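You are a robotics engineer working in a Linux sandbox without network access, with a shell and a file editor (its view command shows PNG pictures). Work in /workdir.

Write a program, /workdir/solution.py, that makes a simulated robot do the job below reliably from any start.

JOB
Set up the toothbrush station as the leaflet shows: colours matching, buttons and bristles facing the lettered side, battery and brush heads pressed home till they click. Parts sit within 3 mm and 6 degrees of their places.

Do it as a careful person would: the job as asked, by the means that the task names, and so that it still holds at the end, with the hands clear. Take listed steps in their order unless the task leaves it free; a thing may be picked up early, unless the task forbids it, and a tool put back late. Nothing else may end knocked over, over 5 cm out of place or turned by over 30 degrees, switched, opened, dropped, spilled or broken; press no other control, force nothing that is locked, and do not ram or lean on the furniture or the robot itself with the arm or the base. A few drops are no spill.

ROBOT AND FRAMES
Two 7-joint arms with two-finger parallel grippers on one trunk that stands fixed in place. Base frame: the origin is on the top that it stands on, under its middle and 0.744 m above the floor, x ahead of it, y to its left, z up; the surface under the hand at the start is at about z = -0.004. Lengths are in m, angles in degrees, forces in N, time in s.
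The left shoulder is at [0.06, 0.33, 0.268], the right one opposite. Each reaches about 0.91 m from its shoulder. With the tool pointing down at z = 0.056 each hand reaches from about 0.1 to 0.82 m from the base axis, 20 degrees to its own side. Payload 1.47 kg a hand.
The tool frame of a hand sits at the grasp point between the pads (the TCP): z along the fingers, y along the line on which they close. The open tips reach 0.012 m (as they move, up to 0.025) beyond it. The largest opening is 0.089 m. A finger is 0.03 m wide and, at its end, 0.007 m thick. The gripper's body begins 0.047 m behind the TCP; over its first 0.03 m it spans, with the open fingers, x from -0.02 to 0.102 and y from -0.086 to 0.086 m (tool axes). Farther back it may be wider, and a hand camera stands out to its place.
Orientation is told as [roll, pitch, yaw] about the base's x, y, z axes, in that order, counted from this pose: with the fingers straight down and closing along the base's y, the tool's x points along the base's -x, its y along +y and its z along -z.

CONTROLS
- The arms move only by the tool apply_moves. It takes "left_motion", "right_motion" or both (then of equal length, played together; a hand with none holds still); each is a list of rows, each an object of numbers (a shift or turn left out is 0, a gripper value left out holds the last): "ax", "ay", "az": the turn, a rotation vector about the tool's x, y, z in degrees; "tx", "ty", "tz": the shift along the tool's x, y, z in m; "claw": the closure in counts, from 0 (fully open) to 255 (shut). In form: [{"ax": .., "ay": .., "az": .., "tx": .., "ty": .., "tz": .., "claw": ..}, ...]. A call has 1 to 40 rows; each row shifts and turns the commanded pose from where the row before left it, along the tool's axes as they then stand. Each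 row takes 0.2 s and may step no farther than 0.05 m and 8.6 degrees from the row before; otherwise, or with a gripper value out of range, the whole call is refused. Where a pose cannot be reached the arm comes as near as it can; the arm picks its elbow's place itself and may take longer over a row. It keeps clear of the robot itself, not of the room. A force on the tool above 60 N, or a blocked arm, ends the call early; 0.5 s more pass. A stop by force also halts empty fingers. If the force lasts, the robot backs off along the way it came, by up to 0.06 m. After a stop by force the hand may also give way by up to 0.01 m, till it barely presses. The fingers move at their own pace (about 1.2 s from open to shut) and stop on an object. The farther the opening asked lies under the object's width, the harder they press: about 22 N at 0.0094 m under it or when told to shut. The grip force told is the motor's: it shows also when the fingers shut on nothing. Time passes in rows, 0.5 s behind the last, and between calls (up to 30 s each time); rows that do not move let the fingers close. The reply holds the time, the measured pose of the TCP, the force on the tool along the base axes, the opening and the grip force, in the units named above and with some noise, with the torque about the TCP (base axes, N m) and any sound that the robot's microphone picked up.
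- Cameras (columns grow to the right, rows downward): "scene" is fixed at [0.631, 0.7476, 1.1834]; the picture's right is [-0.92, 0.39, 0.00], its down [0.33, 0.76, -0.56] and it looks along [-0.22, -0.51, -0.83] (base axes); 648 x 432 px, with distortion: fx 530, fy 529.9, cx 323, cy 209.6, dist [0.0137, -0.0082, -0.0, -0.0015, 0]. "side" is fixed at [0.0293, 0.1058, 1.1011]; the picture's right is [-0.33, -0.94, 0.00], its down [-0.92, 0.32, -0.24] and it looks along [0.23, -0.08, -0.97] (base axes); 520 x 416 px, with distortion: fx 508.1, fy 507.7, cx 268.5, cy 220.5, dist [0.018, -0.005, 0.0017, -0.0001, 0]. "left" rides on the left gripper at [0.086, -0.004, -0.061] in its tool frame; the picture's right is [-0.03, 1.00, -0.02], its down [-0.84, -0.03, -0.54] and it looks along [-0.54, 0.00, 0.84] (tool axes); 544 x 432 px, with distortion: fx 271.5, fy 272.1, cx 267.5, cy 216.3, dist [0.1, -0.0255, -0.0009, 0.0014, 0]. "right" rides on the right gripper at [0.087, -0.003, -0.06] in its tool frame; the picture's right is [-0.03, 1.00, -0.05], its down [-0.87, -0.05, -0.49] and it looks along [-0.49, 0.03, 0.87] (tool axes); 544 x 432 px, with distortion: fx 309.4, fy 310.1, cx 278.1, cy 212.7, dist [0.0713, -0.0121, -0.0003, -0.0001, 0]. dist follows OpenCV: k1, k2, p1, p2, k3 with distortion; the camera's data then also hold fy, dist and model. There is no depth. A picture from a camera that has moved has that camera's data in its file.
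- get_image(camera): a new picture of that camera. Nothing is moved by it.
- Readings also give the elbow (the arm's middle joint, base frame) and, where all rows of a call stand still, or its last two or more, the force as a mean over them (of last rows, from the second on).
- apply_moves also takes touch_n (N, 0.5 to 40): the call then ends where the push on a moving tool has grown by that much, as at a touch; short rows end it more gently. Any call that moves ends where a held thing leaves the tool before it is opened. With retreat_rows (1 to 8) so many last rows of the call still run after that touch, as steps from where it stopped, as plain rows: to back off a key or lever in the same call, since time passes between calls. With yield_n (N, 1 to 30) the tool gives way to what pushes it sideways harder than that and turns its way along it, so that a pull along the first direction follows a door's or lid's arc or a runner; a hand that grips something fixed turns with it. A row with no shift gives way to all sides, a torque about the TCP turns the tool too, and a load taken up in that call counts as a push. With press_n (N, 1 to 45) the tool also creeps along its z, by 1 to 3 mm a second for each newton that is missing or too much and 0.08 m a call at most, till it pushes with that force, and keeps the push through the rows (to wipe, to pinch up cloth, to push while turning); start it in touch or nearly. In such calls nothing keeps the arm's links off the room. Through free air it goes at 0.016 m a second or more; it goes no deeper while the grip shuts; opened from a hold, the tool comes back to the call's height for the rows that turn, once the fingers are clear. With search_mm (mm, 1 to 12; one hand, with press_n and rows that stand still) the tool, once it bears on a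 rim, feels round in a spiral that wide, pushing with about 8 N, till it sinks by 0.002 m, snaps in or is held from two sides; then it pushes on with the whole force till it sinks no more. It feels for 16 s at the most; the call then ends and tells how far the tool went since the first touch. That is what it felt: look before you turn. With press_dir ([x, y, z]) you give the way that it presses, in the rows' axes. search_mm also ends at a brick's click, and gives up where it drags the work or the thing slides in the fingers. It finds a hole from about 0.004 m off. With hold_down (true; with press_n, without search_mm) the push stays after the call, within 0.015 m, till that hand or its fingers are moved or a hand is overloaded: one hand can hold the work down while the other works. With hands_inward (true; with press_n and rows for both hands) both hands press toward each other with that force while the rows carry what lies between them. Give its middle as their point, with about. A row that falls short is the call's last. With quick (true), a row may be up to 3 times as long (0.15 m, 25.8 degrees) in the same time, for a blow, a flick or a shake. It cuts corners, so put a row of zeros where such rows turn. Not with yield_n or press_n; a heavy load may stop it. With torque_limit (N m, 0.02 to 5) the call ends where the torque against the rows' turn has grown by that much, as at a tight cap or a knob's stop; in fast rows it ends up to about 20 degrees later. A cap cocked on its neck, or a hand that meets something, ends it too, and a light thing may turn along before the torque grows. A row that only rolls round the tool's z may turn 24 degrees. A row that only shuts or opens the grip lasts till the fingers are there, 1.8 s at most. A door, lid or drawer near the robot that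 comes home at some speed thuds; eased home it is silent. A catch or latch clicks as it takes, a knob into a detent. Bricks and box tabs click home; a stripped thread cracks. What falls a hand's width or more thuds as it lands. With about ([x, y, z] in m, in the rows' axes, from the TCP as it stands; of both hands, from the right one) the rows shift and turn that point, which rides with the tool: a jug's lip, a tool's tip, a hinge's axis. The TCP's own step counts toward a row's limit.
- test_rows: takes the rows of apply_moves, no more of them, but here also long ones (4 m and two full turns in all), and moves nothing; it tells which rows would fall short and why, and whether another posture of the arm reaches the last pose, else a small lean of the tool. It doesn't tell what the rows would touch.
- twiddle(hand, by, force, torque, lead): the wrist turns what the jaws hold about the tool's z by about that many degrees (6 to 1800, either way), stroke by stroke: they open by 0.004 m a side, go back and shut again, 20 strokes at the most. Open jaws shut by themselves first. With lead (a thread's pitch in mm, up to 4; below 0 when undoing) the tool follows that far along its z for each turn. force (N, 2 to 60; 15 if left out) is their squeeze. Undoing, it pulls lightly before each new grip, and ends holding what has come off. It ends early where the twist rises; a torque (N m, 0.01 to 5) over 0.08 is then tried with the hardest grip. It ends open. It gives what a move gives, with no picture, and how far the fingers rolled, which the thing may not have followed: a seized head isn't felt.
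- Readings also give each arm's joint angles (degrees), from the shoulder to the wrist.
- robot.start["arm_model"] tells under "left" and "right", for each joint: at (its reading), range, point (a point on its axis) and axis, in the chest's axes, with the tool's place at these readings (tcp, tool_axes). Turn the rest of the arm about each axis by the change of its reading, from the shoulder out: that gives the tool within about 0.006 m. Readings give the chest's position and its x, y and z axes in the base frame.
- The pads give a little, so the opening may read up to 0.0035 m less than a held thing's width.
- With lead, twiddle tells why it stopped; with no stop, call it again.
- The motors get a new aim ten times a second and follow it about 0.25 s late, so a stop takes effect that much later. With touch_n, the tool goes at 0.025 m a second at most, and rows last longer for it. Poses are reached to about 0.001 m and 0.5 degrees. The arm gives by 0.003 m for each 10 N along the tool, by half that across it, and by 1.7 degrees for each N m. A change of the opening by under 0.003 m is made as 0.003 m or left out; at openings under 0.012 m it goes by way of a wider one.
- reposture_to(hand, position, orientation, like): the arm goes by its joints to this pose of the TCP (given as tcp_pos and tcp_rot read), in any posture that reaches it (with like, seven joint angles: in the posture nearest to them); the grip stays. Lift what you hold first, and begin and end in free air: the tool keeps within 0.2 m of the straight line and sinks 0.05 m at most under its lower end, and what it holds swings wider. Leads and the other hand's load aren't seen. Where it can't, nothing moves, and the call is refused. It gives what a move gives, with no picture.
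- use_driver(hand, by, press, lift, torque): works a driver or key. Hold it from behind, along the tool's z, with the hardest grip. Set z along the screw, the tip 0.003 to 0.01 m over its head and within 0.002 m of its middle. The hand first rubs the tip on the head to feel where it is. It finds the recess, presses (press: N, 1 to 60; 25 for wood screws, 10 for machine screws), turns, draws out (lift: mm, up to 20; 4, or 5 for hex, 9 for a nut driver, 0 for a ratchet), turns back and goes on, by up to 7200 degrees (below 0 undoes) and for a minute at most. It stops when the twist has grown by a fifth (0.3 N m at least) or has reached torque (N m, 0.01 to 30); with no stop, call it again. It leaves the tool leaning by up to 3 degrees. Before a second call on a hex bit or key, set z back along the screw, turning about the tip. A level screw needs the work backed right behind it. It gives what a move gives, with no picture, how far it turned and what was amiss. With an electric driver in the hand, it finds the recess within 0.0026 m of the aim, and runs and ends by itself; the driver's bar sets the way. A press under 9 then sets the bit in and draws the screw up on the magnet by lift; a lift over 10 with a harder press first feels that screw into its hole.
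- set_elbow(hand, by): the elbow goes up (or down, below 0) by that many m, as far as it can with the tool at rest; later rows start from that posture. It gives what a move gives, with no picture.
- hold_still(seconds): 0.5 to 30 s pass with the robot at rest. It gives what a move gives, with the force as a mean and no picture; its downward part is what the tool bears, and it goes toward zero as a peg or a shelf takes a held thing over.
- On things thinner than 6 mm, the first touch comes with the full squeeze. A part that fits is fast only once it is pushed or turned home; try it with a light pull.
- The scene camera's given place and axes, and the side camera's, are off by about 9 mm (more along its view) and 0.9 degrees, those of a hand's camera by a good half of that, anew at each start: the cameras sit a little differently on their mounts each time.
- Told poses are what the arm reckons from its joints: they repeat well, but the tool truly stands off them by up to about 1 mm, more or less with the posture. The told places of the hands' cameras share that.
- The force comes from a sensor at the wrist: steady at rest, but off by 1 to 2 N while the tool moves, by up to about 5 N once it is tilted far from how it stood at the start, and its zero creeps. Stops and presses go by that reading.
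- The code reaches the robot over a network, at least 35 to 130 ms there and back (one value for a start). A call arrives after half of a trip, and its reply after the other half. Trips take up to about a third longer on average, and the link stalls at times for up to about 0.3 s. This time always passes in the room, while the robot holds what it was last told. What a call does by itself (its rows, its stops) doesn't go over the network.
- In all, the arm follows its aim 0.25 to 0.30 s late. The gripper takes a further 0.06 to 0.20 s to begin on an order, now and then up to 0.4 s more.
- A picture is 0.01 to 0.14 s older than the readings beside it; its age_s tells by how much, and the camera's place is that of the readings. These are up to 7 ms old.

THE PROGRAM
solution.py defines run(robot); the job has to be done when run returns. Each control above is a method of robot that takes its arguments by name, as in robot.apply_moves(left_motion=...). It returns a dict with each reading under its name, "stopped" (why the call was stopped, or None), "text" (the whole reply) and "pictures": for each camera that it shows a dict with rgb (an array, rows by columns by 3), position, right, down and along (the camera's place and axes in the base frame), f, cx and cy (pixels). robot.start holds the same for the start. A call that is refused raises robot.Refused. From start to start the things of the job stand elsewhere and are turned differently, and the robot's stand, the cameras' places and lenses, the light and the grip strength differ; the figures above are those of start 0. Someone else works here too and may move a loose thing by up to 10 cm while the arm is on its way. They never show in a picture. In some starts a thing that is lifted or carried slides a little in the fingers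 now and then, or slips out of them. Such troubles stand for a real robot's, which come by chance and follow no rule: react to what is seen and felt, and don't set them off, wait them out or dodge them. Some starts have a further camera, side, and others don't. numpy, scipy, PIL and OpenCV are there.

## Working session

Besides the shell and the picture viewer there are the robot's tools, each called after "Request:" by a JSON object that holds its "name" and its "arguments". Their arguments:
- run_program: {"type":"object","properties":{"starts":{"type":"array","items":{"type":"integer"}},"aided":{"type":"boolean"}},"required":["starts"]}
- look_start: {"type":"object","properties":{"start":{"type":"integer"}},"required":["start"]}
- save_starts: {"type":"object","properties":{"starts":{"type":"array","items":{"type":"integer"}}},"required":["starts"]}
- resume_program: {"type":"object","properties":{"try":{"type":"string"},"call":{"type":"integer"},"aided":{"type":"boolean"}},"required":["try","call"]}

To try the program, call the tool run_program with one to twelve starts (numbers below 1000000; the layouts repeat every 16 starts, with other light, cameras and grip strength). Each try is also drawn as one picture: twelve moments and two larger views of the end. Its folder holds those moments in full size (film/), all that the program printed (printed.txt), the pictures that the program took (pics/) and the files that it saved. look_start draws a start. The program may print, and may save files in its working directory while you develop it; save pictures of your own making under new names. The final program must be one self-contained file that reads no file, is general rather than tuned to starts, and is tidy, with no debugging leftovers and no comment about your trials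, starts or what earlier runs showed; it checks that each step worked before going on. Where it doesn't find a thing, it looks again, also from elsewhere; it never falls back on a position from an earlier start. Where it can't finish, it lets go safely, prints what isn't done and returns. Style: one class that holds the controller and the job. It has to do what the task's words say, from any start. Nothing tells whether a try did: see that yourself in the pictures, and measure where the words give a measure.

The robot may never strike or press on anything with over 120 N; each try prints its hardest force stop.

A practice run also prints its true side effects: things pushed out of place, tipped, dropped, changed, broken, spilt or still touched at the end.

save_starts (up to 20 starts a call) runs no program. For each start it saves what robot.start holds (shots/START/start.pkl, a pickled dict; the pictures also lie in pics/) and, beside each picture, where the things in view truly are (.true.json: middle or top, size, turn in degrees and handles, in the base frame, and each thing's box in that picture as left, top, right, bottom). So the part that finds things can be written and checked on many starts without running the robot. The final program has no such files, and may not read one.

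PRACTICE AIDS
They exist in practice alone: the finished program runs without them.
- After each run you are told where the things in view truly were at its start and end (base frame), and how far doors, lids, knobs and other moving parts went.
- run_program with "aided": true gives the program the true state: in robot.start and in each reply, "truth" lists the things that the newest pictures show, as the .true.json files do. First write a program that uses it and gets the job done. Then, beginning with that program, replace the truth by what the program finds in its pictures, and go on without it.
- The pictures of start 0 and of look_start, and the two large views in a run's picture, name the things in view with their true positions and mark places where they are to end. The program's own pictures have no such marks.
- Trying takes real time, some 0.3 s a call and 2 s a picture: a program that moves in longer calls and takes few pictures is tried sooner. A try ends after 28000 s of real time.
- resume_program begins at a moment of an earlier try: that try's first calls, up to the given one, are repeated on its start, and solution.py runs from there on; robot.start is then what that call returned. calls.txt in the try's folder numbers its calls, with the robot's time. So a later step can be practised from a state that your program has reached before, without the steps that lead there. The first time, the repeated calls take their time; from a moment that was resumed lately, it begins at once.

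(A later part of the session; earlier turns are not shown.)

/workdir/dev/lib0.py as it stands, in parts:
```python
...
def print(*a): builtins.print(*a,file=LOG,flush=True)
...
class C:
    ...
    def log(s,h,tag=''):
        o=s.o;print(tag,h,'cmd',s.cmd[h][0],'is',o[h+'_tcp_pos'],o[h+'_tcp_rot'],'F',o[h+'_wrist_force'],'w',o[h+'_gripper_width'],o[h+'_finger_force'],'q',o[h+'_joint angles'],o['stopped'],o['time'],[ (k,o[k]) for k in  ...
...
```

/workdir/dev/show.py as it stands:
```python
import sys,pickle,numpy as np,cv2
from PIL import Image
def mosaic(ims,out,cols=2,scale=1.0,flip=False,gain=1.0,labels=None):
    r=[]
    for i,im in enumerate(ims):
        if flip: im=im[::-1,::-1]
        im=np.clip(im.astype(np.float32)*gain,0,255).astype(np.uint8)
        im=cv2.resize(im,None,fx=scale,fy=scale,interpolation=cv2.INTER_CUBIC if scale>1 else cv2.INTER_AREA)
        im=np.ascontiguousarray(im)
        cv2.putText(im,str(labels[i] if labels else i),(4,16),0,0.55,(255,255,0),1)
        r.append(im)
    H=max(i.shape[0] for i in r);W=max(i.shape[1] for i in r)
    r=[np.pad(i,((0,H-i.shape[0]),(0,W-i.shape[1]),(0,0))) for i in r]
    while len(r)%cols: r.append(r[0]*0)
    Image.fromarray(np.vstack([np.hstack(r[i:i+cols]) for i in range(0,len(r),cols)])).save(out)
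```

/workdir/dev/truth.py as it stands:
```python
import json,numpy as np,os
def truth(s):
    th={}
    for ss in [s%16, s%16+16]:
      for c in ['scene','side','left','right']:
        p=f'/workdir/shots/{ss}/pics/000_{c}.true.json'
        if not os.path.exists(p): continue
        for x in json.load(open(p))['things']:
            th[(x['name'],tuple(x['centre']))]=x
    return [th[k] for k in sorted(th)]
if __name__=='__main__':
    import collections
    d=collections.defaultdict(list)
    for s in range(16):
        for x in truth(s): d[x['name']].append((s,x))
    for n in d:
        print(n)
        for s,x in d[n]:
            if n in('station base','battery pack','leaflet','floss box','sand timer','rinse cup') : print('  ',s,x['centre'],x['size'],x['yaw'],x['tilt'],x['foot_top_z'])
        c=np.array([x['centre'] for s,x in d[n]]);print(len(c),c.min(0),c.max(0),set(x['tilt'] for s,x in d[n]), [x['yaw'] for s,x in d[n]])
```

View /workdir/viz/a.png

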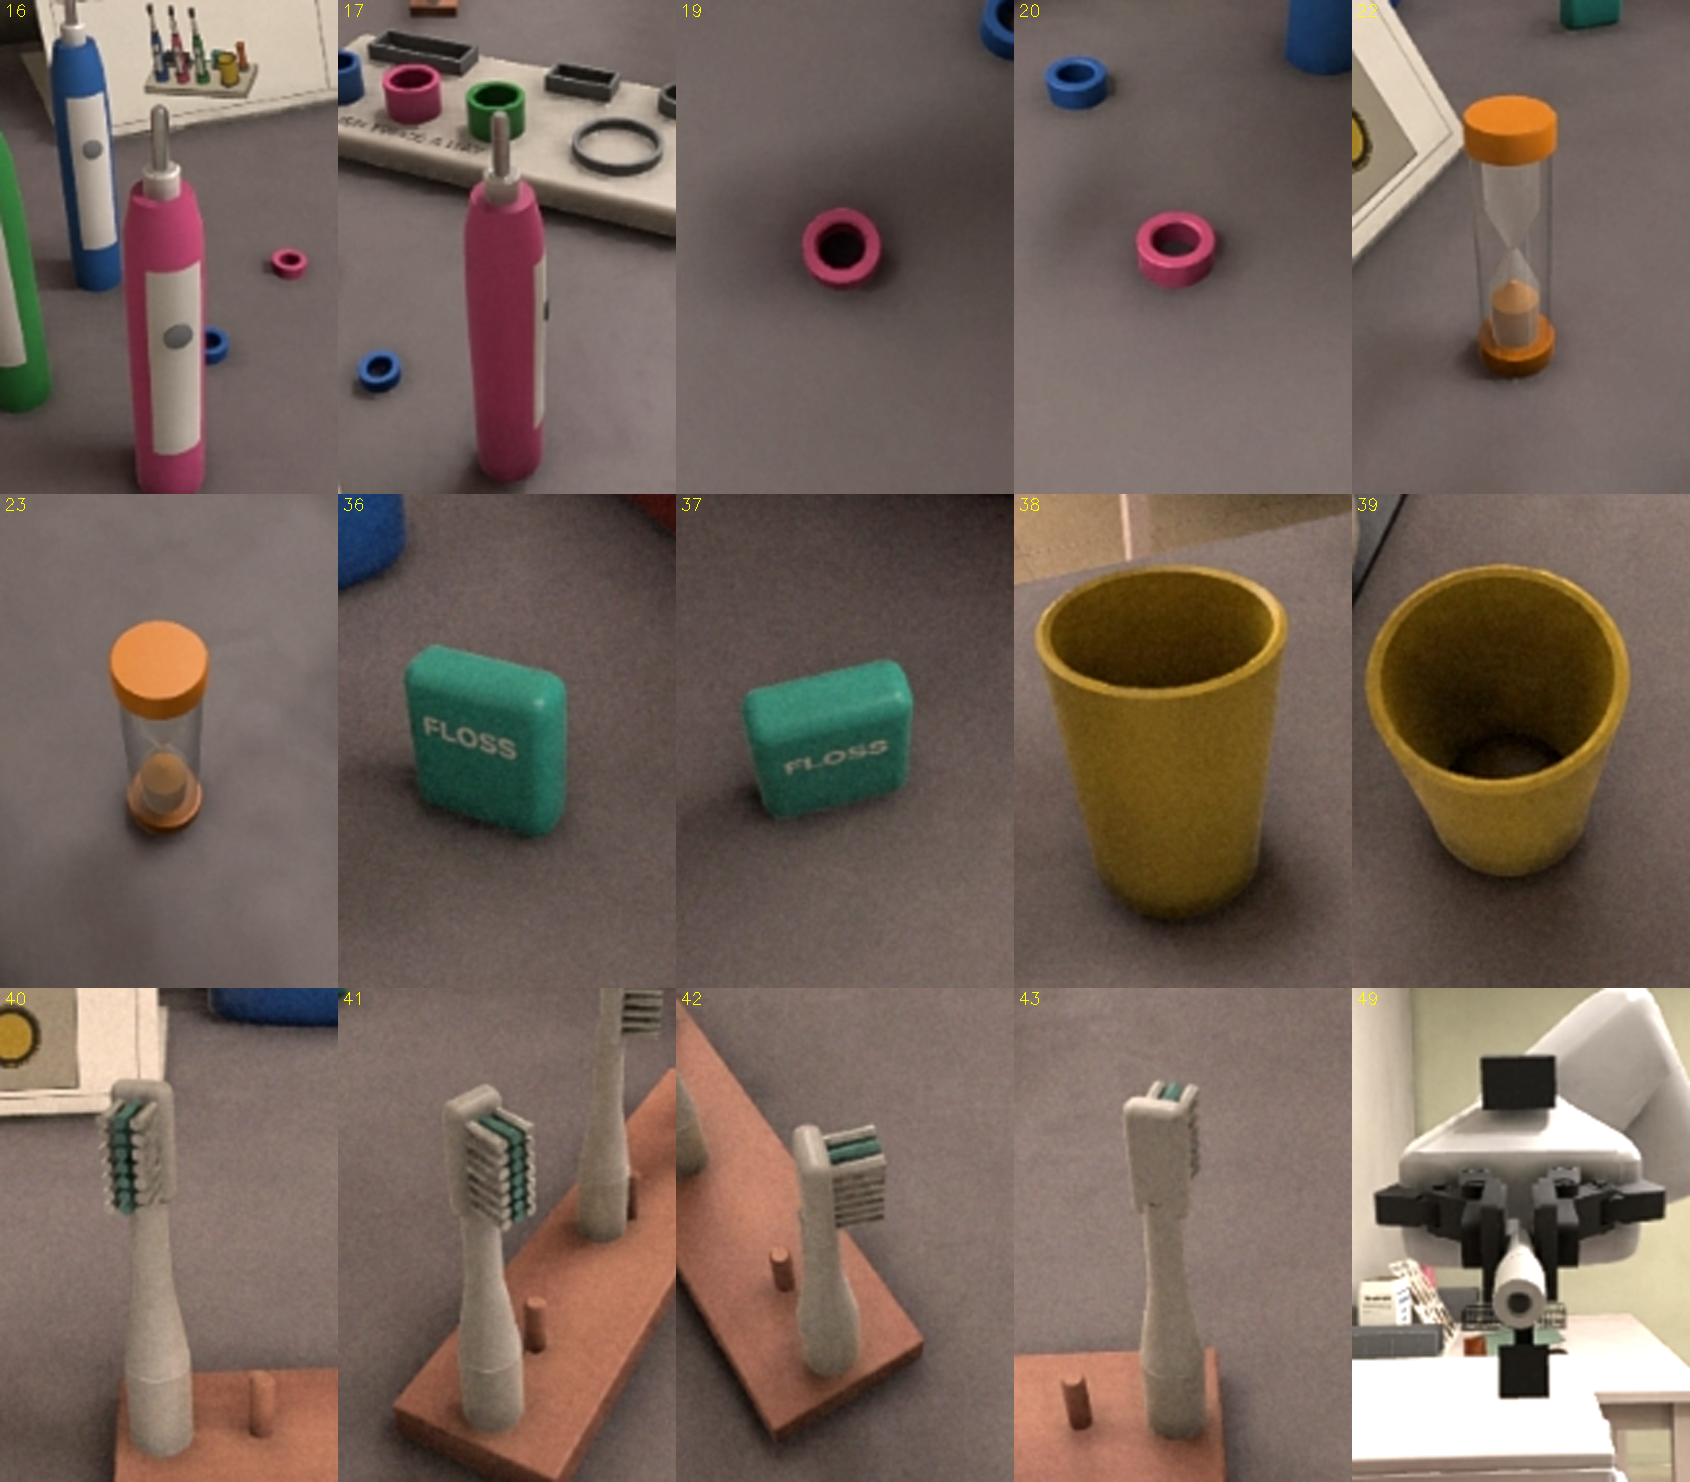

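View /workdir/viz/b.png

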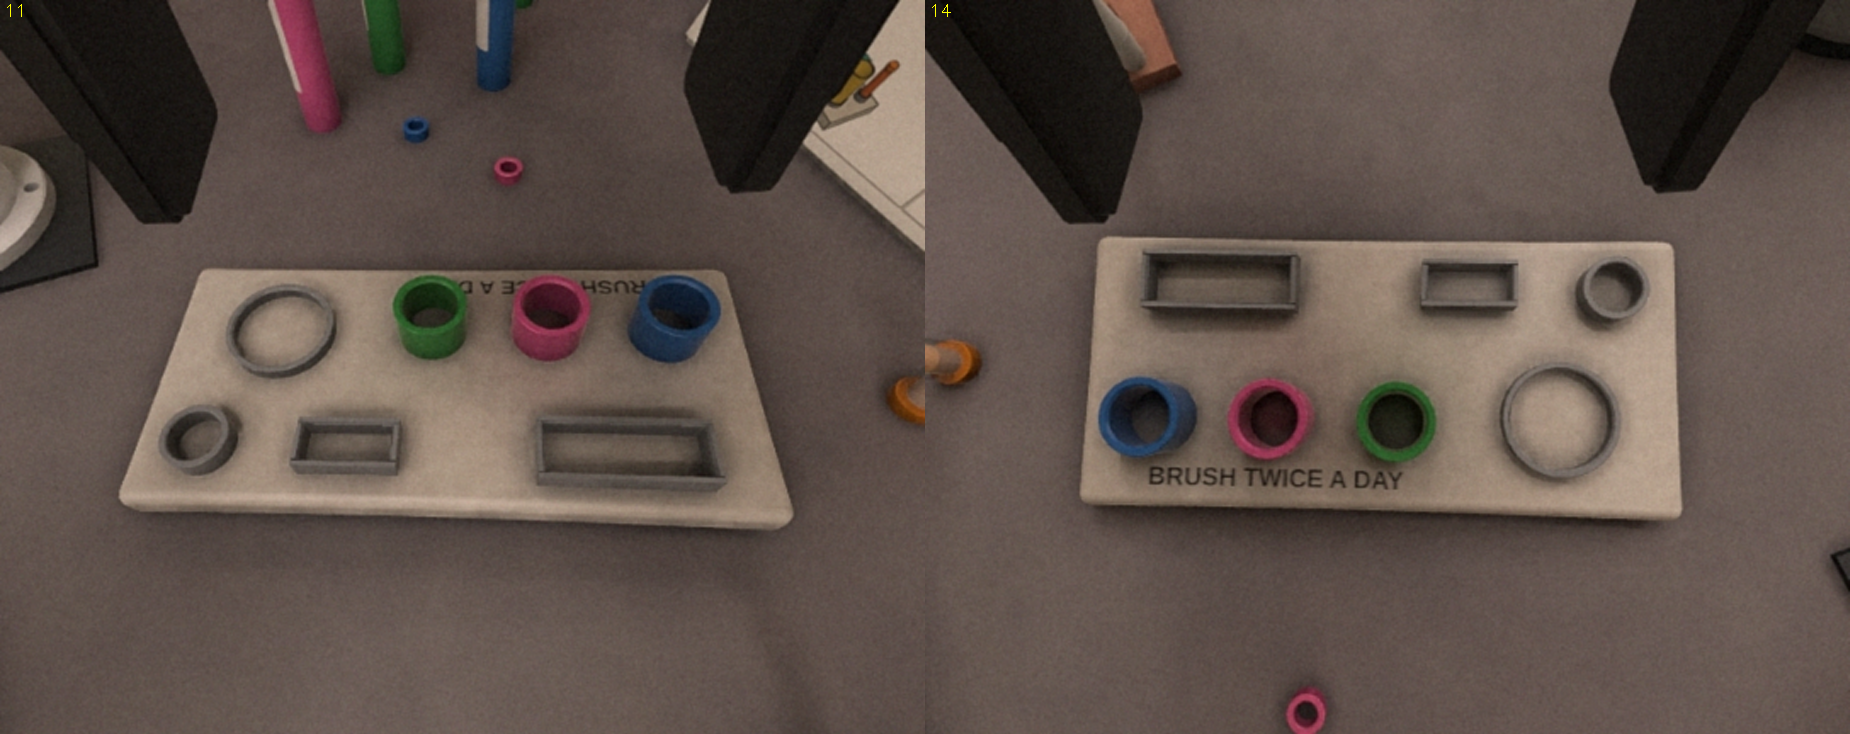

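```bash
cd /workdir; mkdir -p src; cat > src/a_geometry.py <<'E'
"""Sets up the toothbrush station in the leaflet's order.

Everything is located by fitting the outlines of simple solids to the pictures of the hand
cameras, whose mounts are first calibrated on the station base. Poses are 4 x 4 matrices in the
robot's base frame, in metres. A thing's own frame has its origin in the middle of its foot,
z up and its front (lettering, button, bristles) toward -y.
"""
import itertools
from types import SimpleNamespace as Record

import cv2
import numpy as np
from scipy import ndimage
from scipy.spatial.transform import Rotation

MM = 0.001
UP = np.array([0.0, 0.0, 1.0])
SIDES = {"left": 1, "right": -1}


# ---------------------------------------------------------------- poses

def shift(x=0.0, y=0.0, z=0.0):
    pose = np.eye(4)
    pose[:3, 3] = x, y, z
    return pose


def turn(axis, degrees):
    i, j = {"x": (1, 2), "y": (2, 0), "z": (0, 1)}[axis]
    cos, sin = np.cos(np.radians(degrees)), np.sin(np.radians(degrees))
    pose = np.eye(4)
    pose[i, i], pose[i, j], pose[j, i], pose[j, j] = cos, -sin, sin, cos
    return pose


def twist(step):
    """The pose made of a shift step[:3] and a rotation vector step[3:6]."""
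    pose = shift(*step[:3])
    pose[:3, :3] = Rotation.from_rotvec(step[3:6]).as_matrix()
    return pose


def inverse(pose):
    return np.linalg.inv(pose)


def apply(pose, points):
    return np.asarray(points) @ pose[:3, :3].T + pose[:3, 3]


def placed(pose, position):
    pose = pose.copy()
    pose[:3, 3] = position
    return pose


def at_height(pose, z):
    return placed(pose, [pose[0, 3], pose[1, 3], z])


def wrap(degrees):
    return (degrees + 180.0) % 360.0 - 180.0


def heading(vector):
    return np.degrees(np.arctan2(vector[1], vector[0]))


def lean(pose):
    return np.degrees(np.arccos(np.clip(pose[2, 2], -1, 1)))


def unit(vectors):
    return vectors / np.maximum(np.linalg.norm(vectors, axis=-1, keepdims=True), 1e-12)


def tool_pose(position, yaw, pitch=0.0):
    """Fingers down, the camera looking toward yaw; a positive pitch raises the camera."""
    return shift(*position) @ turn("z", yaw) @ turn("y", pitch + 180)


# ---------------------------------------------------------------- solids (given in mm)

def lathe(colour, profile, at=(0, 0), bore=0.0):
    """A turned solid; the profile lists (height, radius) from the bottom up."""
    z, r = np.array(profile, float).T * MM
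    return Record(form="lathe", colour=colour, at=np.array([*at, 0]) * MM, z=z, r=r, bore=bore * MM)


def block(colour, x, y, z, rounding=0.0):
    """A box over the ranges x, y and z, with rounded edges."""
    low, high = np.sort(np.array([x, y, z], float), axis=1).T * MM
    return Record(form="block", colour=colour, at=(low + high) / 2, half=(high - low) / 2,
                  rounding=rounding * MM)


def panel(colour, radius, half_angle, z):
    """A patch on the front of a cylinder, left out of the cylinder's colour."""
    return Record(form="panel", colour=colour, at=np.zeros(3), r=radius * MM,
                  angle=np.radians(half_angle), z=np.array(z) * MM)


def pocket(at, half_x, half_y, wall, z):
    """Four grey walls round a rectangular opening."""
    x, y = at
    long = (x - half_x - wall, x + half_x + wall)
    short = (y - half_y, y + half_y)
    return ([block("dark", long, (y + s * half_y, y + s * (half_y + wall)), z) for s in (-1, 1)]
            + [block("dark", (x + s * half_x, x + s * (half_x + wall)), short, z) for s in (-1, 1)])


def distance(solid, points):
    """How far points lie outside a solid (below zero inside)."""
    p = points - solid.at
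    if solid.form == "block":
        q = np.abs(p) - solid.half + solid.rounding
        x, y, z = q[..., 0], q[..., 1], q[..., 2]
        outside = np.sqrt(np.maximum(x, 0) ** 2 + np.maximum(y, 0) ** 2 + np.maximum(z, 0) ** 2)
        return outside + np.minimum(np.maximum(np.maximum(x, y), z), 0) - solid.rounding
    if solid.form == "panel":
        return np.ones(p.shape[:-1])
    rho, z = np.hypot(p[..., 0], p[..., 1]), p[..., 2]
    radial = rho - np.interp(z, solid.z, solid.r)
    if solid.bore:
        radial = np.maximum(radial, solid.bore - rho)
    return np.maximum(radial, np.maximum(solid.z[0] - z, z - solid.z[-1]))


def fractions(length, spacing):
    count = max(1, int(round(length / spacing)))
    return (np.arange(count) + 0.5) / count


def around(angles, radius, z):
    angles, radius, z = np.broadcast_arrays(angles, radius, z)
    return np.stack([radius * np.cos(angles), radius * np.sin(angles), z], -1)


def grazing(points, first, second, eye):
    """The points of an edge between two faces where only one is seen, and the outward normals."""
    a = np.sum(first * (eye - points), -1, keepdims=True)
    b = np.sum(second * (eye - points), -1, keepdims=True)
    keep = (a * b < 0)[:, 0]
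    return points[keep], unit(np.abs(b) * first + np.abs(a) * second)[keep]


def lathe_contours(solid, eye, spacing):
    corners = np.array([(solid.bore, solid.z[0]), *zip(solid.r, solid.z), (solid.bore, solid.z[-1])])
    sides = np.roll(corners, -1, 0) - corners
    normals = unit(np.stack([sides[:, 1], -sides[:, 0]], 1))
    reach, bearing = np.hypot(eye[0], eye[1]), np.arctan2(eye[1], eye[0])
    for i, (r, z) in enumerate(corners):
        if r == 0:
            continue
        angles = 2 * np.pi * fractions(2 * np.pi * r, spacing)
        yield grazing(around(angles, r, z), around(angles, *normals[i - 1]),
                      around(angles, *normals[i]), eye)
        out, up = normals[i]
        level = out * r - up * (eye[2] - z)
        if abs(level) < abs(out) * reach:
            along = corners[i] + np.outer(fractions(np.hypot(*sides[i]), spacing), sides[i])
            for sign in (-1, 1):
                angles = np.full(len(along), bearing + sign * np.arccos(level / (out * reach)))
                yield around(angles, *along.T), around(angles, out, up)


def block_contours(solid, eye, spacing):
    half, axes = solid.half - solid.rounding, np.eye(3)
    for k, a, b in itertools.product(range(3), (-1, 1), (-1, 1)):
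        first, second = a * axes[k - 1], b * axes[k - 2]
        along = np.outer(2 * fractions(2 * half[k], spacing) - 1, axes[k])
        points, normals = grazing((along + first + second) * half, first, second, eye)
        yield points + solid.rounding * normals, normals


def panel_contours(solid, eye, spacing):
    height = solid.z[1] - solid.z[0]
    z = solid.z[0] + height * fractions(height, spacing)
    for sign in (-1, 1):
        angles = np.full(len(z), sign * solid.angle - np.pi / 2)
        points = around(angles, solid.r, z)
        seen = np.sum(around(angles, 1, 0) * unit((eye - points) * [1, 1, 0]), 1) > 0.4
        yield points[seen], around(angles - sign * np.pi / 2, 1, 0)[seen]


CONTOURS = {"lathe": lathe_contours, "block": block_contours, "panel": panel_contours}


def outline(solids, eye, spacing):
    """Points, outward normals and colours of the colour borders that show from the eye."""
    pieces = [(p + s.at, n, np.full(len(p), i)) for i, s in enumerate(solids)
              for p, n in CONTOURS[s.form](s, eye - s.at, spacing)]
    points, normals, owners = (np.concatenate(column) for column in zip(*pieces))
    colours = np.array([s.colour for s in solids])[owners]
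    is_panel = np.array([s.form == "panel" for s in solids])[owners]
    steps = np.r_[0.5, 1.5:15:1.5, 15:48:3] * MM
    start = (points + 0.7 * MM * normals)[:, None]
    ray = unit(eye - points)[:, None] * steps[:, None]
    keep = np.ones(len(points), bool)
    for solid in solids:
        keep &= distance(solid, start + ray).min(1) > 0
        alike = keep & (colours == solid.colour) & ~is_panel
        keep[alike] = distance(solid, start[alike] - ray[alike]).min(1, initial=1) > 0
    return points[keep], normals[keep], colours[keep], is_panel[keep]


def skin(solids, spacing):
    """Points spread over the faces of solids."""
    clouds = []
    for solid in solids:
        if solid.form == "block":
            axes = [np.linspace(-1, 1, int(2 * h / spacing) + 2) for h in solid.half]
            grid = np.stack(np.meshgrid(*axes), -1).reshape(-1, 3)
            clouds.append(solid.at + solid.half * grid[np.abs(grid).max(1) == 1])
        elif solid.form == "lathe":
            heights = np.linspace(solid.z[0], solid.z[-1], int(np.ptp(solid.z) / spacing) + 2)
            rings = [(np.interp(z, solid.z, solid.r), z) for z in heights]
            rings += [(r, solid.z[-1]) for r in np.arange(solid.bore, solid.r[-1], spacing)]
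            for r, z in rings:
                angles = 2 * np.pi * fractions(2 * np.pi * r + 4 * spacing, spacing)
                clouds.append(solid.at + around(angles, r, z))
    return np.concatenate(clouds)


E
cat > src/c_vision.py <<'E'
# ---------------------------------------------------------------- pictures

def camera_pose(picture):
    pose = shift(*picture["position"])
    axes = np.array([picture["right"], picture["down"], picture["along"]], float).T
    pose[:3, :3] = Rotation.from_matrix(axes).as_matrix()
    return pose


def make_view(picture, hand):
    """A picture freed of lens distortion and colour cast, with its camera."""
    rgb = np.asarray(picture["rgb"], np.float32)
    lens = np.array([[picture["f"], 0, picture["cx"]],
                     [0, picture.get("fy", picture["f"]), picture["cy"]], [0, 0, 1]], float)
    maps = cv2.initUndistortRectifyMap(lens, np.array(picture.get("dist", np.zeros(5)), float),
                                       None, lens, rgb.shape[1::-1], cv2.CV_32FC1)
    image = cv2.GaussianBlur(cv2.remap(rgb, *maps, cv2.INTER_CUBIC), (0, 0), 0.6).clip(0, 255)
    frame = cv2.remap(np.ones(rgb.shape[:2], np.uint8), *maps, cv2.INTER_NEAREST)
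    frame = cv2.erode(frame, np.ones((7, 7), np.uint8), borderValue=0)
    pixels = cv2.blur(rgb, (5, 5))[::5, ::5].reshape(-1, 3) + 1
    greys = pixels[(pixels.min(1) > 0.6 * pixels.max(1)) & (pixels.max(1) > 40)]
    if len(greys) > 100:
        image /= np.median(greys / greys.mean(1, keepdims=True), axis=0)
    told = camera_pose(picture)
    return Record(hand=hand, image=image, lens=lens, told=told, pose=told, frame=frame,
                  clear=frame, maps={})


def project(view, points):
    """Pixels and depths of points of the base frame."""
    q = (points - view.pose[:3, 3]) @ view.pose[:3, :3] @ view.lens.T
    return q[..., :2] / np.maximum(q[..., 2:], 1e-3), q[..., 2]


def sample(image, pixels):
    pixels = np.atleast_3d(pixels.T).T.astype(np.float32)
    return cv2.remap(image, pixels[..., 0], pixels[..., 1], cv2.INTER_LINEAR)


def blank(view, mask, points, margin):
    """Clears in a mask what the hull of some points covers."""
    pixels, depths = project(view, points)
    pixels = pixels[depths > 0.01]
    if len(pixels) > 2:
        hull = cv2.convexHull(np.round(pixels).astype(np.int32))
        cv2.fillConvexPoly(mask, hull, 0)
        cv2.polylines(mask, [hull], True, 0, 2 * margin + 1)


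def ramp(values, low, high):
    return np.clip((values - low) / (high - low), 0, 1)


def colour_map(view, colour):
    """How much each pixel is of a colour; for "light" and "dark" only differences count."""
    if colour not in view.maps:
        if colour in HUES:
            hue, saturation, value = cv2.split(cv2.cvtColor(view.image, cv2.COLOR_RGB2HSV))
            middle, width, vivid = HUES[colour]
            amount = (ramp(np.abs(wrap(hue - middle)), width + 8, width)
                      * ramp(saturation * value / (value + 8), 0.5 * vivid, vivid))
        elif colour == "light":
            amount = 4 * np.log(view.image[..., 1:].mean(2) + 10)
        else:
            amount = -4 * np.log(view.image.max(2) + 10)
        view.maps[colour] = amount.astype(np.float32)
    return view.maps[colour]


# ---------------------------------------------------------------- fitting outlines

def border_profiles(view, solids, pose, scale, reach):
    """Looks for colour borders across a thing's expected outline, up to reach (m) to each side."""
    eye = apply(inverse(pose), view.pose[:3, 3]) / scale
    pixel = np.linalg.norm(eye) / view.lens[0, 0]
    points, normals, colours, on_panel = outline(solids, eye, max(1.2 * MM, 2.5 * pixel))
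    points, normals = apply(pose, points * scale), normals @ pose[:3, :3].T
    rays = unit(points - view.pose[:3, 3])
    upright = unit(np.cross(rays, pose[:3, 2]))
    normals[on_panel] = (upright * np.sign(np.sum(upright * normals, 1, keepdims=True)))[on_panel]
    pixels, depths = project(view, points)
    seen = (depths > 0.02) & (sample(view.clear, pixels)[0] > 0) if len(points) else depths > 0
    if seen.sum() < 6:
        return None
    share = seen.mean()
    points, normals, colours, pixels, depths = (
        a[seen] for a in (points, normals, colours, pixels, depths))
    across = normals @ view.pose[:3, :2]
    gain = view.lens[0, 0] / depths / np.linalg.norm(across, axis=1)
    half = int(np.clip(2 * reach * np.median(gain), 6, 60)) + 4
    lines = pixels[:, None] + unit(across)[:, None] * (np.arange(-half, half + 1) / 2)[:, None]
    rgb = sample(view.image, lines)
    step = np.linalg.norm(rgb[:, :-6] - rgb[:, 6:], axis=2)
    contrast = step / (0.3 * (rgb[:, 3:-3].mean(2) + 10))
    for colour in set(colours) - {"any"}:
        amount = sample(colour_map(view, colour), lines[colours == colour])
        contrast[colours == colour] = 1.3 * (amount[:, :-6] - amount[:, 6:])
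    contrast = (contrast.clip(0, 1) * sample(view.clear, lines)[:, 3:-3])[:, 1:-1]
    slope = np.linalg.norm(rgb[:, 4:-2] - rgb[:, 2:-4], axis=2) + 1e-6
    before, here, after = slope[:, :-2], slope[:, 1:-1], slope[:, 2:]
    peak = (here >= before) & (here > after)
    strength = peak * contrast * (here / ndimage.maximum_filter1d(here, 7, axis=1)) ** 2
    fine = peak * (before - after) / np.minimum(before - 2 * here + after, -1e-6) / 2
    offsets = (np.arange(4 - half, half - 3) + fine) / 2
    return Record(view=view, points=points, pull=normals * gain[:, None], contrast=contrast,
                  strength=strength, offsets=offsets, share=share, on_panel=on_panel[seen])


def motion_rows(profile, pivot):
    """How each outline point moves across its border (pixels) with a shift and a turn."""
    return np.hstack([profile.pull, np.cross(profile.points - pivot, profile.pull)])


def nearest_borders(profile, expected, window):
    weights = profile.strength * np.exp(-0.5 * ((profile.offsets - expected[:, None]) / window) ** 2)
    best = np.arange(len(weights)), weights.argmax(1)
    return profile.offsets[best], weights[best]


def best_guess(profiles, rows, spread):
    """The best of many trial steps, judged by the contrast along the outline."""
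    random = np.random.default_rng(0)
    best = np.zeros(len(spread))
    for width in (1.0, 0.3):
        trials = best + width * spread * random.normal(size=(400, len(spread)))
        trials[0] = best
        score = 0.0
        for profile, row in zip(profiles, rows):
            table = np.pad(profile.contrast, ((0, 0), (1, 1)))
            index = np.rint(2 * row @ trials.T).astype(int) + table.shape[1] // 2
            score = score + np.take_along_axis(table, index.clip(0, table.shape[1] - 1), 1).sum(0)
        doubt = np.sum((trials / np.maximum(spread, 1e-9)) ** 2, 1)
        best = trials[np.argmax(score * (1 - 0.004 * doubt))]
    return best


def settle(profiles, rows, spread, step, drift, windows):
    """Least squares onto the nearest borders; drift is how far the fit has left its prior."""
    stiffness = 3.0 / np.maximum(spread, 1e-9) ** 2
    matrix = np.vstack(rows)
    for window in windows:
        found = [nearest_borders(p, row @ step, window) for p, row in zip(profiles, rows)]
        offsets, weights = (np.concatenate(column) for column in zip(*found))
        weighted = matrix.T * weights / window ** 2
        step = np.linalg.solve(weighted @ matrix + np.diag(stiffness),
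                               weighted @ offsets - stiffness * drift)
    return step


def fit_pose(views, solids, pose, scale, spread, pivot=(0, 0, 0), rounds=3):
    """Fits a thing's pose to views. Spread is the doubt along and about the base axes, in mm and
    degrees. The result's quality is the part of the outline that lies on a border."""
    spread = np.r_[np.array(spread[:3]) * MM, np.radians(spread[3:])]
    drift = np.zeros(6)
    for index in range(rounds):
        reach = 2.5 * (spread[:3].max() + 0.02 * spread[3:].max()) if index == 0 else 2 * MM
        profiles = [p for p in (border_profiles(v, solids, pose, scale, reach) for v in views) if p]
        if not profiles:
            return Record(pose=pose, quality=0.0, share=0.0, panel=0.0)
        centre = apply(pose, pivot)
        rows = [motion_rows(p, centre) for p in profiles]
        step = best_guess(profiles, rows, spread) if index == 0 else np.zeros(6)
        step = settle(profiles, rows, spread, step, drift, (2.0, 1.4, 1.0, 0.8, 0.8))
        drift += step
        pose = shift(*centre) @ twist(step) @ shift(*-centre) @ pose
    weights = np.concatenate([nearest_borders(p, r @ step, 1.0)[1] for p, r in zip(profiles, rows)])
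    on_panel = np.concatenate([p.on_panel for p in profiles])
    return Record(pose=pose, quality=weights.mean(), share=sum(p.share for p in profiles),
                  panel=weights[on_panel].sum())


def calibrate(views, pose, scale, corrections):
    """Fits the station base's pose and size together with the errors of both camera mounts."""
    mount = [4 * MM] * 3 + [np.radians(0.6)] * 3
    spread = np.array([0.01, 0.01, 0.01, 0, 0, 0.05, 0.04] + mount + mount)
    drift = np.zeros(len(spread))
    corrections = dict(corrections)
    for reach, windows in ((12, (6, 5, 4, 3)), (6, (3, 2, 1.5)), (3, (1.5, 1, 0.8)), (2, (0.8, 0.8))):
        for view in views:
            view.pose = view.told @ corrections[view.hand]
        profiles = [p for p in (border_profiles(v, BASE, pose, scale, reach * MM) for v in views) if p]
        rows = []
        for profile in profiles:
            camera = profile.view.pose
            own = -motion_rows(profile, camera[:3, 3]) @ np.kron(np.eye(2), camera[:3, :3])
            growth = np.sum(profile.pull * (profile.points - pose[:3, 3]), 1, keepdims=True)
            rows.append(np.hstack([motion_rows(profile, pose[:3, 3]), growth]
                                  + [own * (profile.view.hand == hand) for hand in SIDES]))
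        step = settle(profiles, rows, spread, np.zeros(len(spread)), drift, windows)
        drift += step
        pose = placed(twist(step) @ pose, pose[:3, 3] + step[:3])
        scale *= 1 + step[6]
        for hand, own in zip(SIDES, (step[7:13], step[13:])):
            corrections[hand] = corrections[hand] @ twist(own)
    weights = np.concatenate([nearest_borders(p, r @ step, 1.0)[1] for p, r in zip(profiles, rows)])
    return Record(pose=pose, scale=scale, corrections=corrections, quality=weights.mean())


E
cat > src/b_models.py <<'E'
HUES = {"pink": (338, 14, 0.4), "blue": (213, 16, 0.45), "green": (122, 24, 0.45),
        "teal": (170, 14, 0.45), "yellow": (48, 9, 0.7), "orange": (28, 9, 0.62), "red": (2, 10, 0.5)}
BASE = [block("light", (-141, 141), (-65.5, 65.5), (0, 21, ), 4),
        lathe("blue", [(21, 17), (43, 17)], (-105, -19), 13.5),
        lathe("pink", [(21, 17), (43, 17)], (-49, -19), 13.5),
        lathe("green", [(21, 17), (43, 17)], (7, -19), 13.5)]
E
cat > dev/core.py <<'E'
import sys,glob,pickle,time
sys.path.insert(0,'/workdir/dev')
for _f in sorted(glob.glob('/workdir/src/[a-y]_*.py')): exec(compile(open(_f).read(),_f,'exec'))
from show import mosaic
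from truth import truth
np.set_printoptions(precision=4,suppress=True,linewidth=200)
def load(run):
    vs=[]
    for p in pickle.load(open(f'/workdir/runs/{run}/shots.pkl','rb')):
        v=make_view(p,p['cam']);v.tag=p['tag'];v.o=o=p['o'];h=v.hand;v.truth=p['truth']
        v.tools={}
        for k in SIDES:
            T=shift(*o[k+'_tcp_pos']);T[:3,:3]=Rotation.from_euler('xyz',o[k+'_tcp_rot'],degrees=True).as_matrix()@np.diag([-1,1,-1]);v.tools[k]=T
        v.tool=v.tools[h];v.width=o[h+'_gripper_width'];vs.append(v)
    return vs
def overlay(v,items,zoom=3,box=None,gain=1.4,pad=12):
    allp=[]
    for solids,pose,scale in items:
        eye=apply(inverse(pose),v.pose[:3,3])/scale
        p=outline(solids,eye,max(0.8*MM,np.linalg.norm(eye)/v.lens[0,0]*2.0))[0]
        px,d=project(v,apply(pose,p*scale));allp.append(px[d>0.01])
    px=np.vstack(allp);H,W=v.image.shape[:2]
    if box is None: box=[int(np.clip(px[:,0].min()-pad,0,W-20)),int(np.clip(px[:,1].min()-pad,0,H-20)),int(np.clip(px[:,0].max()+pad,20,W)),int(np.clip(px[:,1].max()+pad,20,H))]
    if box=='full': box=[0,0,W,H]
    im=v.image[box[1]:box[3],box[0]:box[2]]
    if zoom<0: zoom=-zoom/max(im.shape[:2])
    im=cv2.resize(np.clip(im*gain,0,255).astype(np.uint8),None,fx=zoom,fy=zoom,interpolation=cv2.INTER_CUBIC)
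    for x,y in np.clip((px-box[:2]+0.5)*zoom-0.5,-1e4,1e4): cv2.circle(im,(int(round(x)),int(round(y))),1 if zoom>2 else 0,(0,255,255),-1)
    return im
E
cat > dev/t1.py <<'E'
from core import *
vs=load('006_start0')
bs=[v for v in vs if v.tag=='base']
pose=shift(0.304,0.105,-0.004)@turn('z',156)
t=time.time()
c=calibrate(bs,pose,1.0,{h:np.eye(4) for h in SIDES})
c=calibrate(bs,c.pose,c.scale,c.corrections)
print(time.time()-t,c.pose[:3,3],heading(c.pose[:,0]),c.scale,c.quality)
for h in SIDES: print(c.corrections[h][:3,3]*1e3,Rotation.from_matrix(c.corrections[h][:3,:3]).as_rotvec(degrees=True))
ims=[]
for z in (0.021,0.027,0.031,0.035):
    X,Y=np.meshgrid(np.arange(-150,150,1/3),np.arange(75,-75,-1/3))
    P=apply(c.pose,np.stack([X*MM,Y*MM,X*0+z],-1))
    st=[]
    for v in bs:
        px,d=project(v,P);im=sample(v.image,px);im[im.max(2)<35]=np.nan;st.append(im)
    im=np.nan_to_num(np.nanmedian(st,0))
    im[15::30,::3]=255;im[::3,::30]=255;im[225]=(255,255,0);im[:,::150]=(255,255,0)
    ims.append(im)
mosaic(ims,'/workdir/viz/a.png',2,1,False,1.3)
E
python3 dev/t1.py
```

```text
1.4387481212615967 [ 0.304   0.1046 -0.0043] 156.17139772572915 0.9907374861761253 0.515389600154107
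[ -0.9576   2.4077 -12.6294] [ 0.3704 -0.7737 -0.5528]
[-0.4883 -1.6484  9.4805] [-0.3401  0.0913 -0.2183]/workdir/dev/t1.py:17: RuntimeWarning: All-NaN slice encountered
  im=np.nan_to_num(np.nanmedian(st,0))
```

View /workdir/viz/a.png

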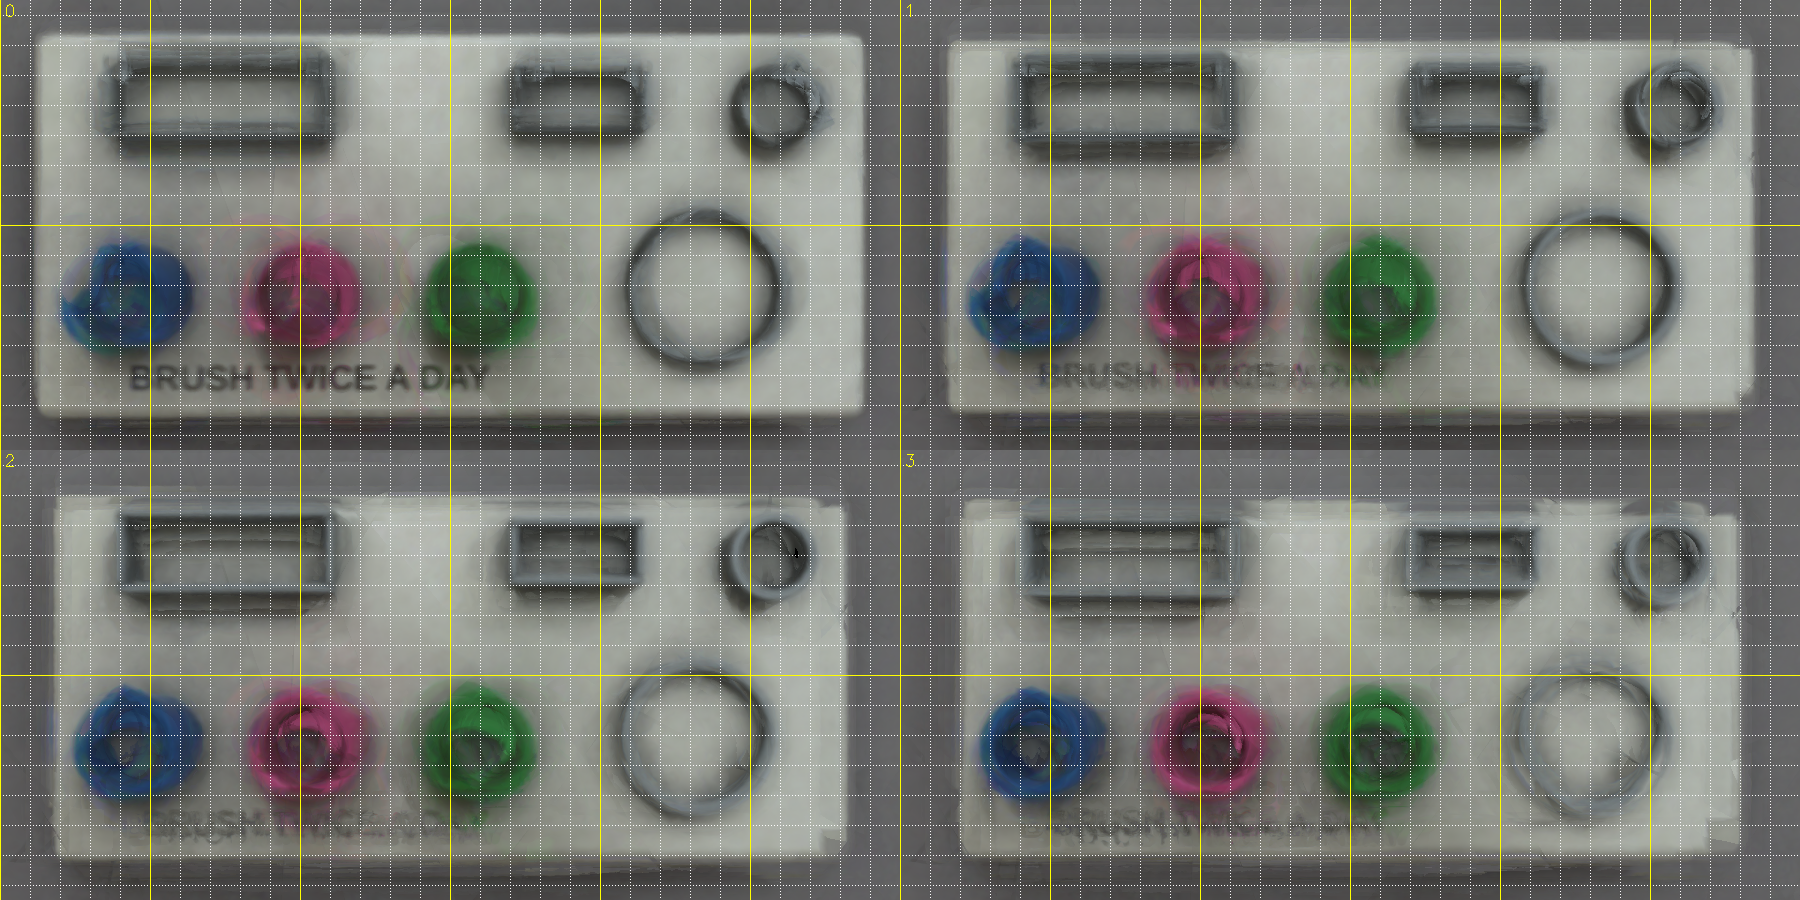

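```bash
cd /workdir; cat >> dev/core.py <<'E'
from scipy.spatial import cKDTree
def shape_rows(prof,make,par,pose,scale,keys):
    v=prof.view;eye=apply(inverse(pose),v.pose[:3,3])/scale;sp=max(1.2*MM,2.5*np.linalg.norm(eye)/v.lens[0,0])
    cols=[]
    for k in keys:
        q=dict(par);q[k]+=1e-3
        P=np.concatenate([p+s.at for s in make(Record(**q)) for p,n in CONTOURS[s.form](s,eye-s.at,sp)])
        P=apply(pose,P*scale);d,i=cKDTree(P).query(prof.points)
        cols.append(np.where(d<1e-5,np.sum((P[i]-prof.points)*prof.pull,1)/1e-3,0))
    return np.array(cols).T
def fit_shape(groups,make,par,fixed=(),free=(2,2,0,0,0,3),its=5):
    """groups: list of [views,pose,scale]"""
    keys=[k for k in par if k not in fixed];par=dict(par)
    for it in range(its):
        profs=[];rows=[]
        for gi,(views,pose,scale) in enumerate(groups):
            for v in views:
                p=border_profiles(v,make(Record(**par)),pose,scale,3*MM)
                if p is None: continue
                profs.append(p);rows.append(np.hstack([shape_rows(p,make,par,pose,scale,keys)]+[motion_rows(p,pose[:3,3])*(g==gi) for g in range(len(groups))]))
        sp=np.r_[[1.0]*len(keys),np.tile(np.r_[np.array(free[:3])*MM,np.radians(free[3:])],len(groups))]
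        st=settle(profs,rows,sp,sp*0,sp*0,(3,2,1.5) if it<2 else (1.5,1,1))
        for k,d in zip(keys,st): par[k]+=d
        for gi,g in enumerate(groups):
            s=st[len(keys)+6*gi:][:6];g[1]=placed(twist(s)@g[1],g[1][:3,3]+s[:3])
    w=np.concatenate([nearest_borders(p,r@st,1.0)[1] for p,r in zip(profs,rows)])
    print({k:round(float(x),2) for k,x in par.items()},'q',round(w.mean(),3))
    return par
E
cat > dev/t1.py <<'E'
from core import *
vs=load('006_start0')
bs=[v for v in vs if v.tag=='base']
for v in bs: v.clear=v.frame*(1-cv2.dilate(cv2.morphologyEx((v.image.max(2)<45).astype(np.uint8),cv2.MORPH_OPEN,np.ones((13,13))),np.ones((11,11))))
pose=shift(0.304,0.105,-0.004)@turn('z',156)
c=calibrate(bs,pose,1.0,{h:np.eye(4) for h in SIDES})
def make(p):
    return [block("light",(-p.L,p.L),(-p.W,p.W),(0,p.H),p.R),
        lathe("blue", [(p.H,p.r),(p.h,p.r)],(p.x1,p.y1),p.b),lathe("pink", [(p.H,p.r),(p.h,p.r)],(p.x2,p.y2),p.b),lathe("green", [(p.H,p.r),(p.h,p.r)],(p.x3,p.y3),p.b),
        lathe("dark",[(p.H,p.cr),(p.ch,p.cr)],(p.cx,p.cy),p.cb),lathe("dark",[(p.H,p.tr),(p.th,p.tr)],(p.tx,p.ty),p.tb),
        *pocket((p.bx,p.by),p.ba,p.bb,p.bw,(p.H,p.bh)),*pocket((p.fx,p.fy),p.fa,p.fb,p.fw,(p.H,p.fh))]
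par=dict(L=141,W=65.5,H=21,R=4,r=17,h=43,b=13.5,x1=-106,y1=-21,x2=-48,y2=-21,x3=9,y3=-21,cr=26,cb=22.5,ch=27,cx=83,cy=-20.5,tr=14.5,tb=11.5,th=32,tx=108,ty=39,bx=-75,by=40,ba=33.5,bb=11,bw=3,bh=34,fx=42,fy=40,fa=19.5,fb=8,fw=3,fh=32)
pose=c.pose;cor=c.corrections;keys=[k for k in par]
for it in range(6):
    profs=[];rows=[]
    for v in bs:
        v.pose=v.told@cor[v.hand];p=border_profiles(v,make(Record(**par)),pose,1,3*MM);profs.append(p)
        own=-motion_rows(p,v.pose[:3,3])@np.kron(np.eye(2),v.pose[:3,:3])
        rows.append(np.hstack([motion_rows(p,pose[:3,3])]+[own*(v.hand==h) for h in SIDES]+[shape_rows(p,make,par,pose,1,keys)]))
    sp=np.r_[.01,.01,.01,0,0,.05,[.01]*12,[1.]*len(keys)]
    st=settle(profs,rows,sp,sp*0,sp*0,(3,2,1.5) if it<2 else (1.5,1,1))
    pose=placed(twist(st)@pose,pose[:3,3]+st[:3])
    for h,o in zip(SIDES,(st[6:12],st[12:18])): cor[h]=cor[h]@twist(o)
    for k,d in zip(keys,st[18:]): par[k]+=d
print({k:round(float(x),2) for k,x in par.items()},pose[:3,3],heading(pose[:,0]))
for h in SIDES: print(cor[h][:3,3]*1e3,Rotation.from_matrix(cor[h][:3,:3]).as_rotvec(degrees=True))
B=make(Record(**par))
for v in bs:
    v.pose=v.told@cor[v.hand];f=fit_pose([v],B,pose,1,(2,2,2,0,0,1));print(v.hand,((f.pose-pose)[:3,3]*1e3).round(2),round(f.quality,2))
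pickle.dump(cor,open('/workdir/dev/cor0.pkl','wb'))
mosaic([overlay(bs[i],[(B,pose,1)],-850) for i in (6,9)],'/workdir/viz/a.png',2)
E
python3 dev/t1.py
```

```text
{'L': 140.64, 'W': 65.61, 'H': 19.01, 'R': 5.86, 'r': 17.16, 'h': 40.92, 'b': 13.35, 'x1': -103.18, 'y1': -23.44, 'x2': -46.99, 'y2': -23.43, 'x3': 9.36, 'y3': -23.45, 'cr': 26.26, 'cb': 22.87, 'ch': 25.16, 'cx': 82.94, 'cy': -23.35, 'tr': 14.59, 'tb': 13.91, 'th': 29.06, 'tx': 107.81, 'ty': 39.35, 'bx': -75.31, 'by': 38.26, 'ba': 32.13, 'bb': 10.5, 'bw': 4.42, 'bh': 29.44, 'fx': 42.05, 'fy': 38.63, 'fa': 17.8, 'fb': 7.75, 'fw': 4.64, 'fh': 28.65} [ 0.304   0.1044 -0.0023] 156.09029880359998
[ -1.5213   2.2961 -13.0122] [ 0.3643 -0.6617 -0.489 ]
[-0.2814 -1.4815  8.6526] [-0.2779  0.0595 -0.1563]
left [ 0.04 -0.02  0.06] 0.79
left [-0.04 -0.18 -0.23] 0.77
left [ 0.21 -0.2  -0.09] 0.81
left [ 0.49 -0.12 -0.23] 0.75
left [ 0.25 -0.15  0.03] 0.66
left [ 0.02 -0.12 -0.16] 0.8
left [ 0.18 -0.19  0.2 ] 0.78
left [-0.09  0.01 -0.02] 0.63
left [ 0.07 -0.05  0.09] 0.7
left [-0.13  0.09  0.11] 0.69
left [ 0.24 -0.   -0.33] 0.59
right [-0.28  0.39 -0.13] 0.66
right [-0.12  0.15  0.06] 0.78
right [-0.29  0.25  0.2 ] 0.76
right [-0.2   0.32  0.13] 0.78
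right [-0.04  0.4   0.35] 0.78
```

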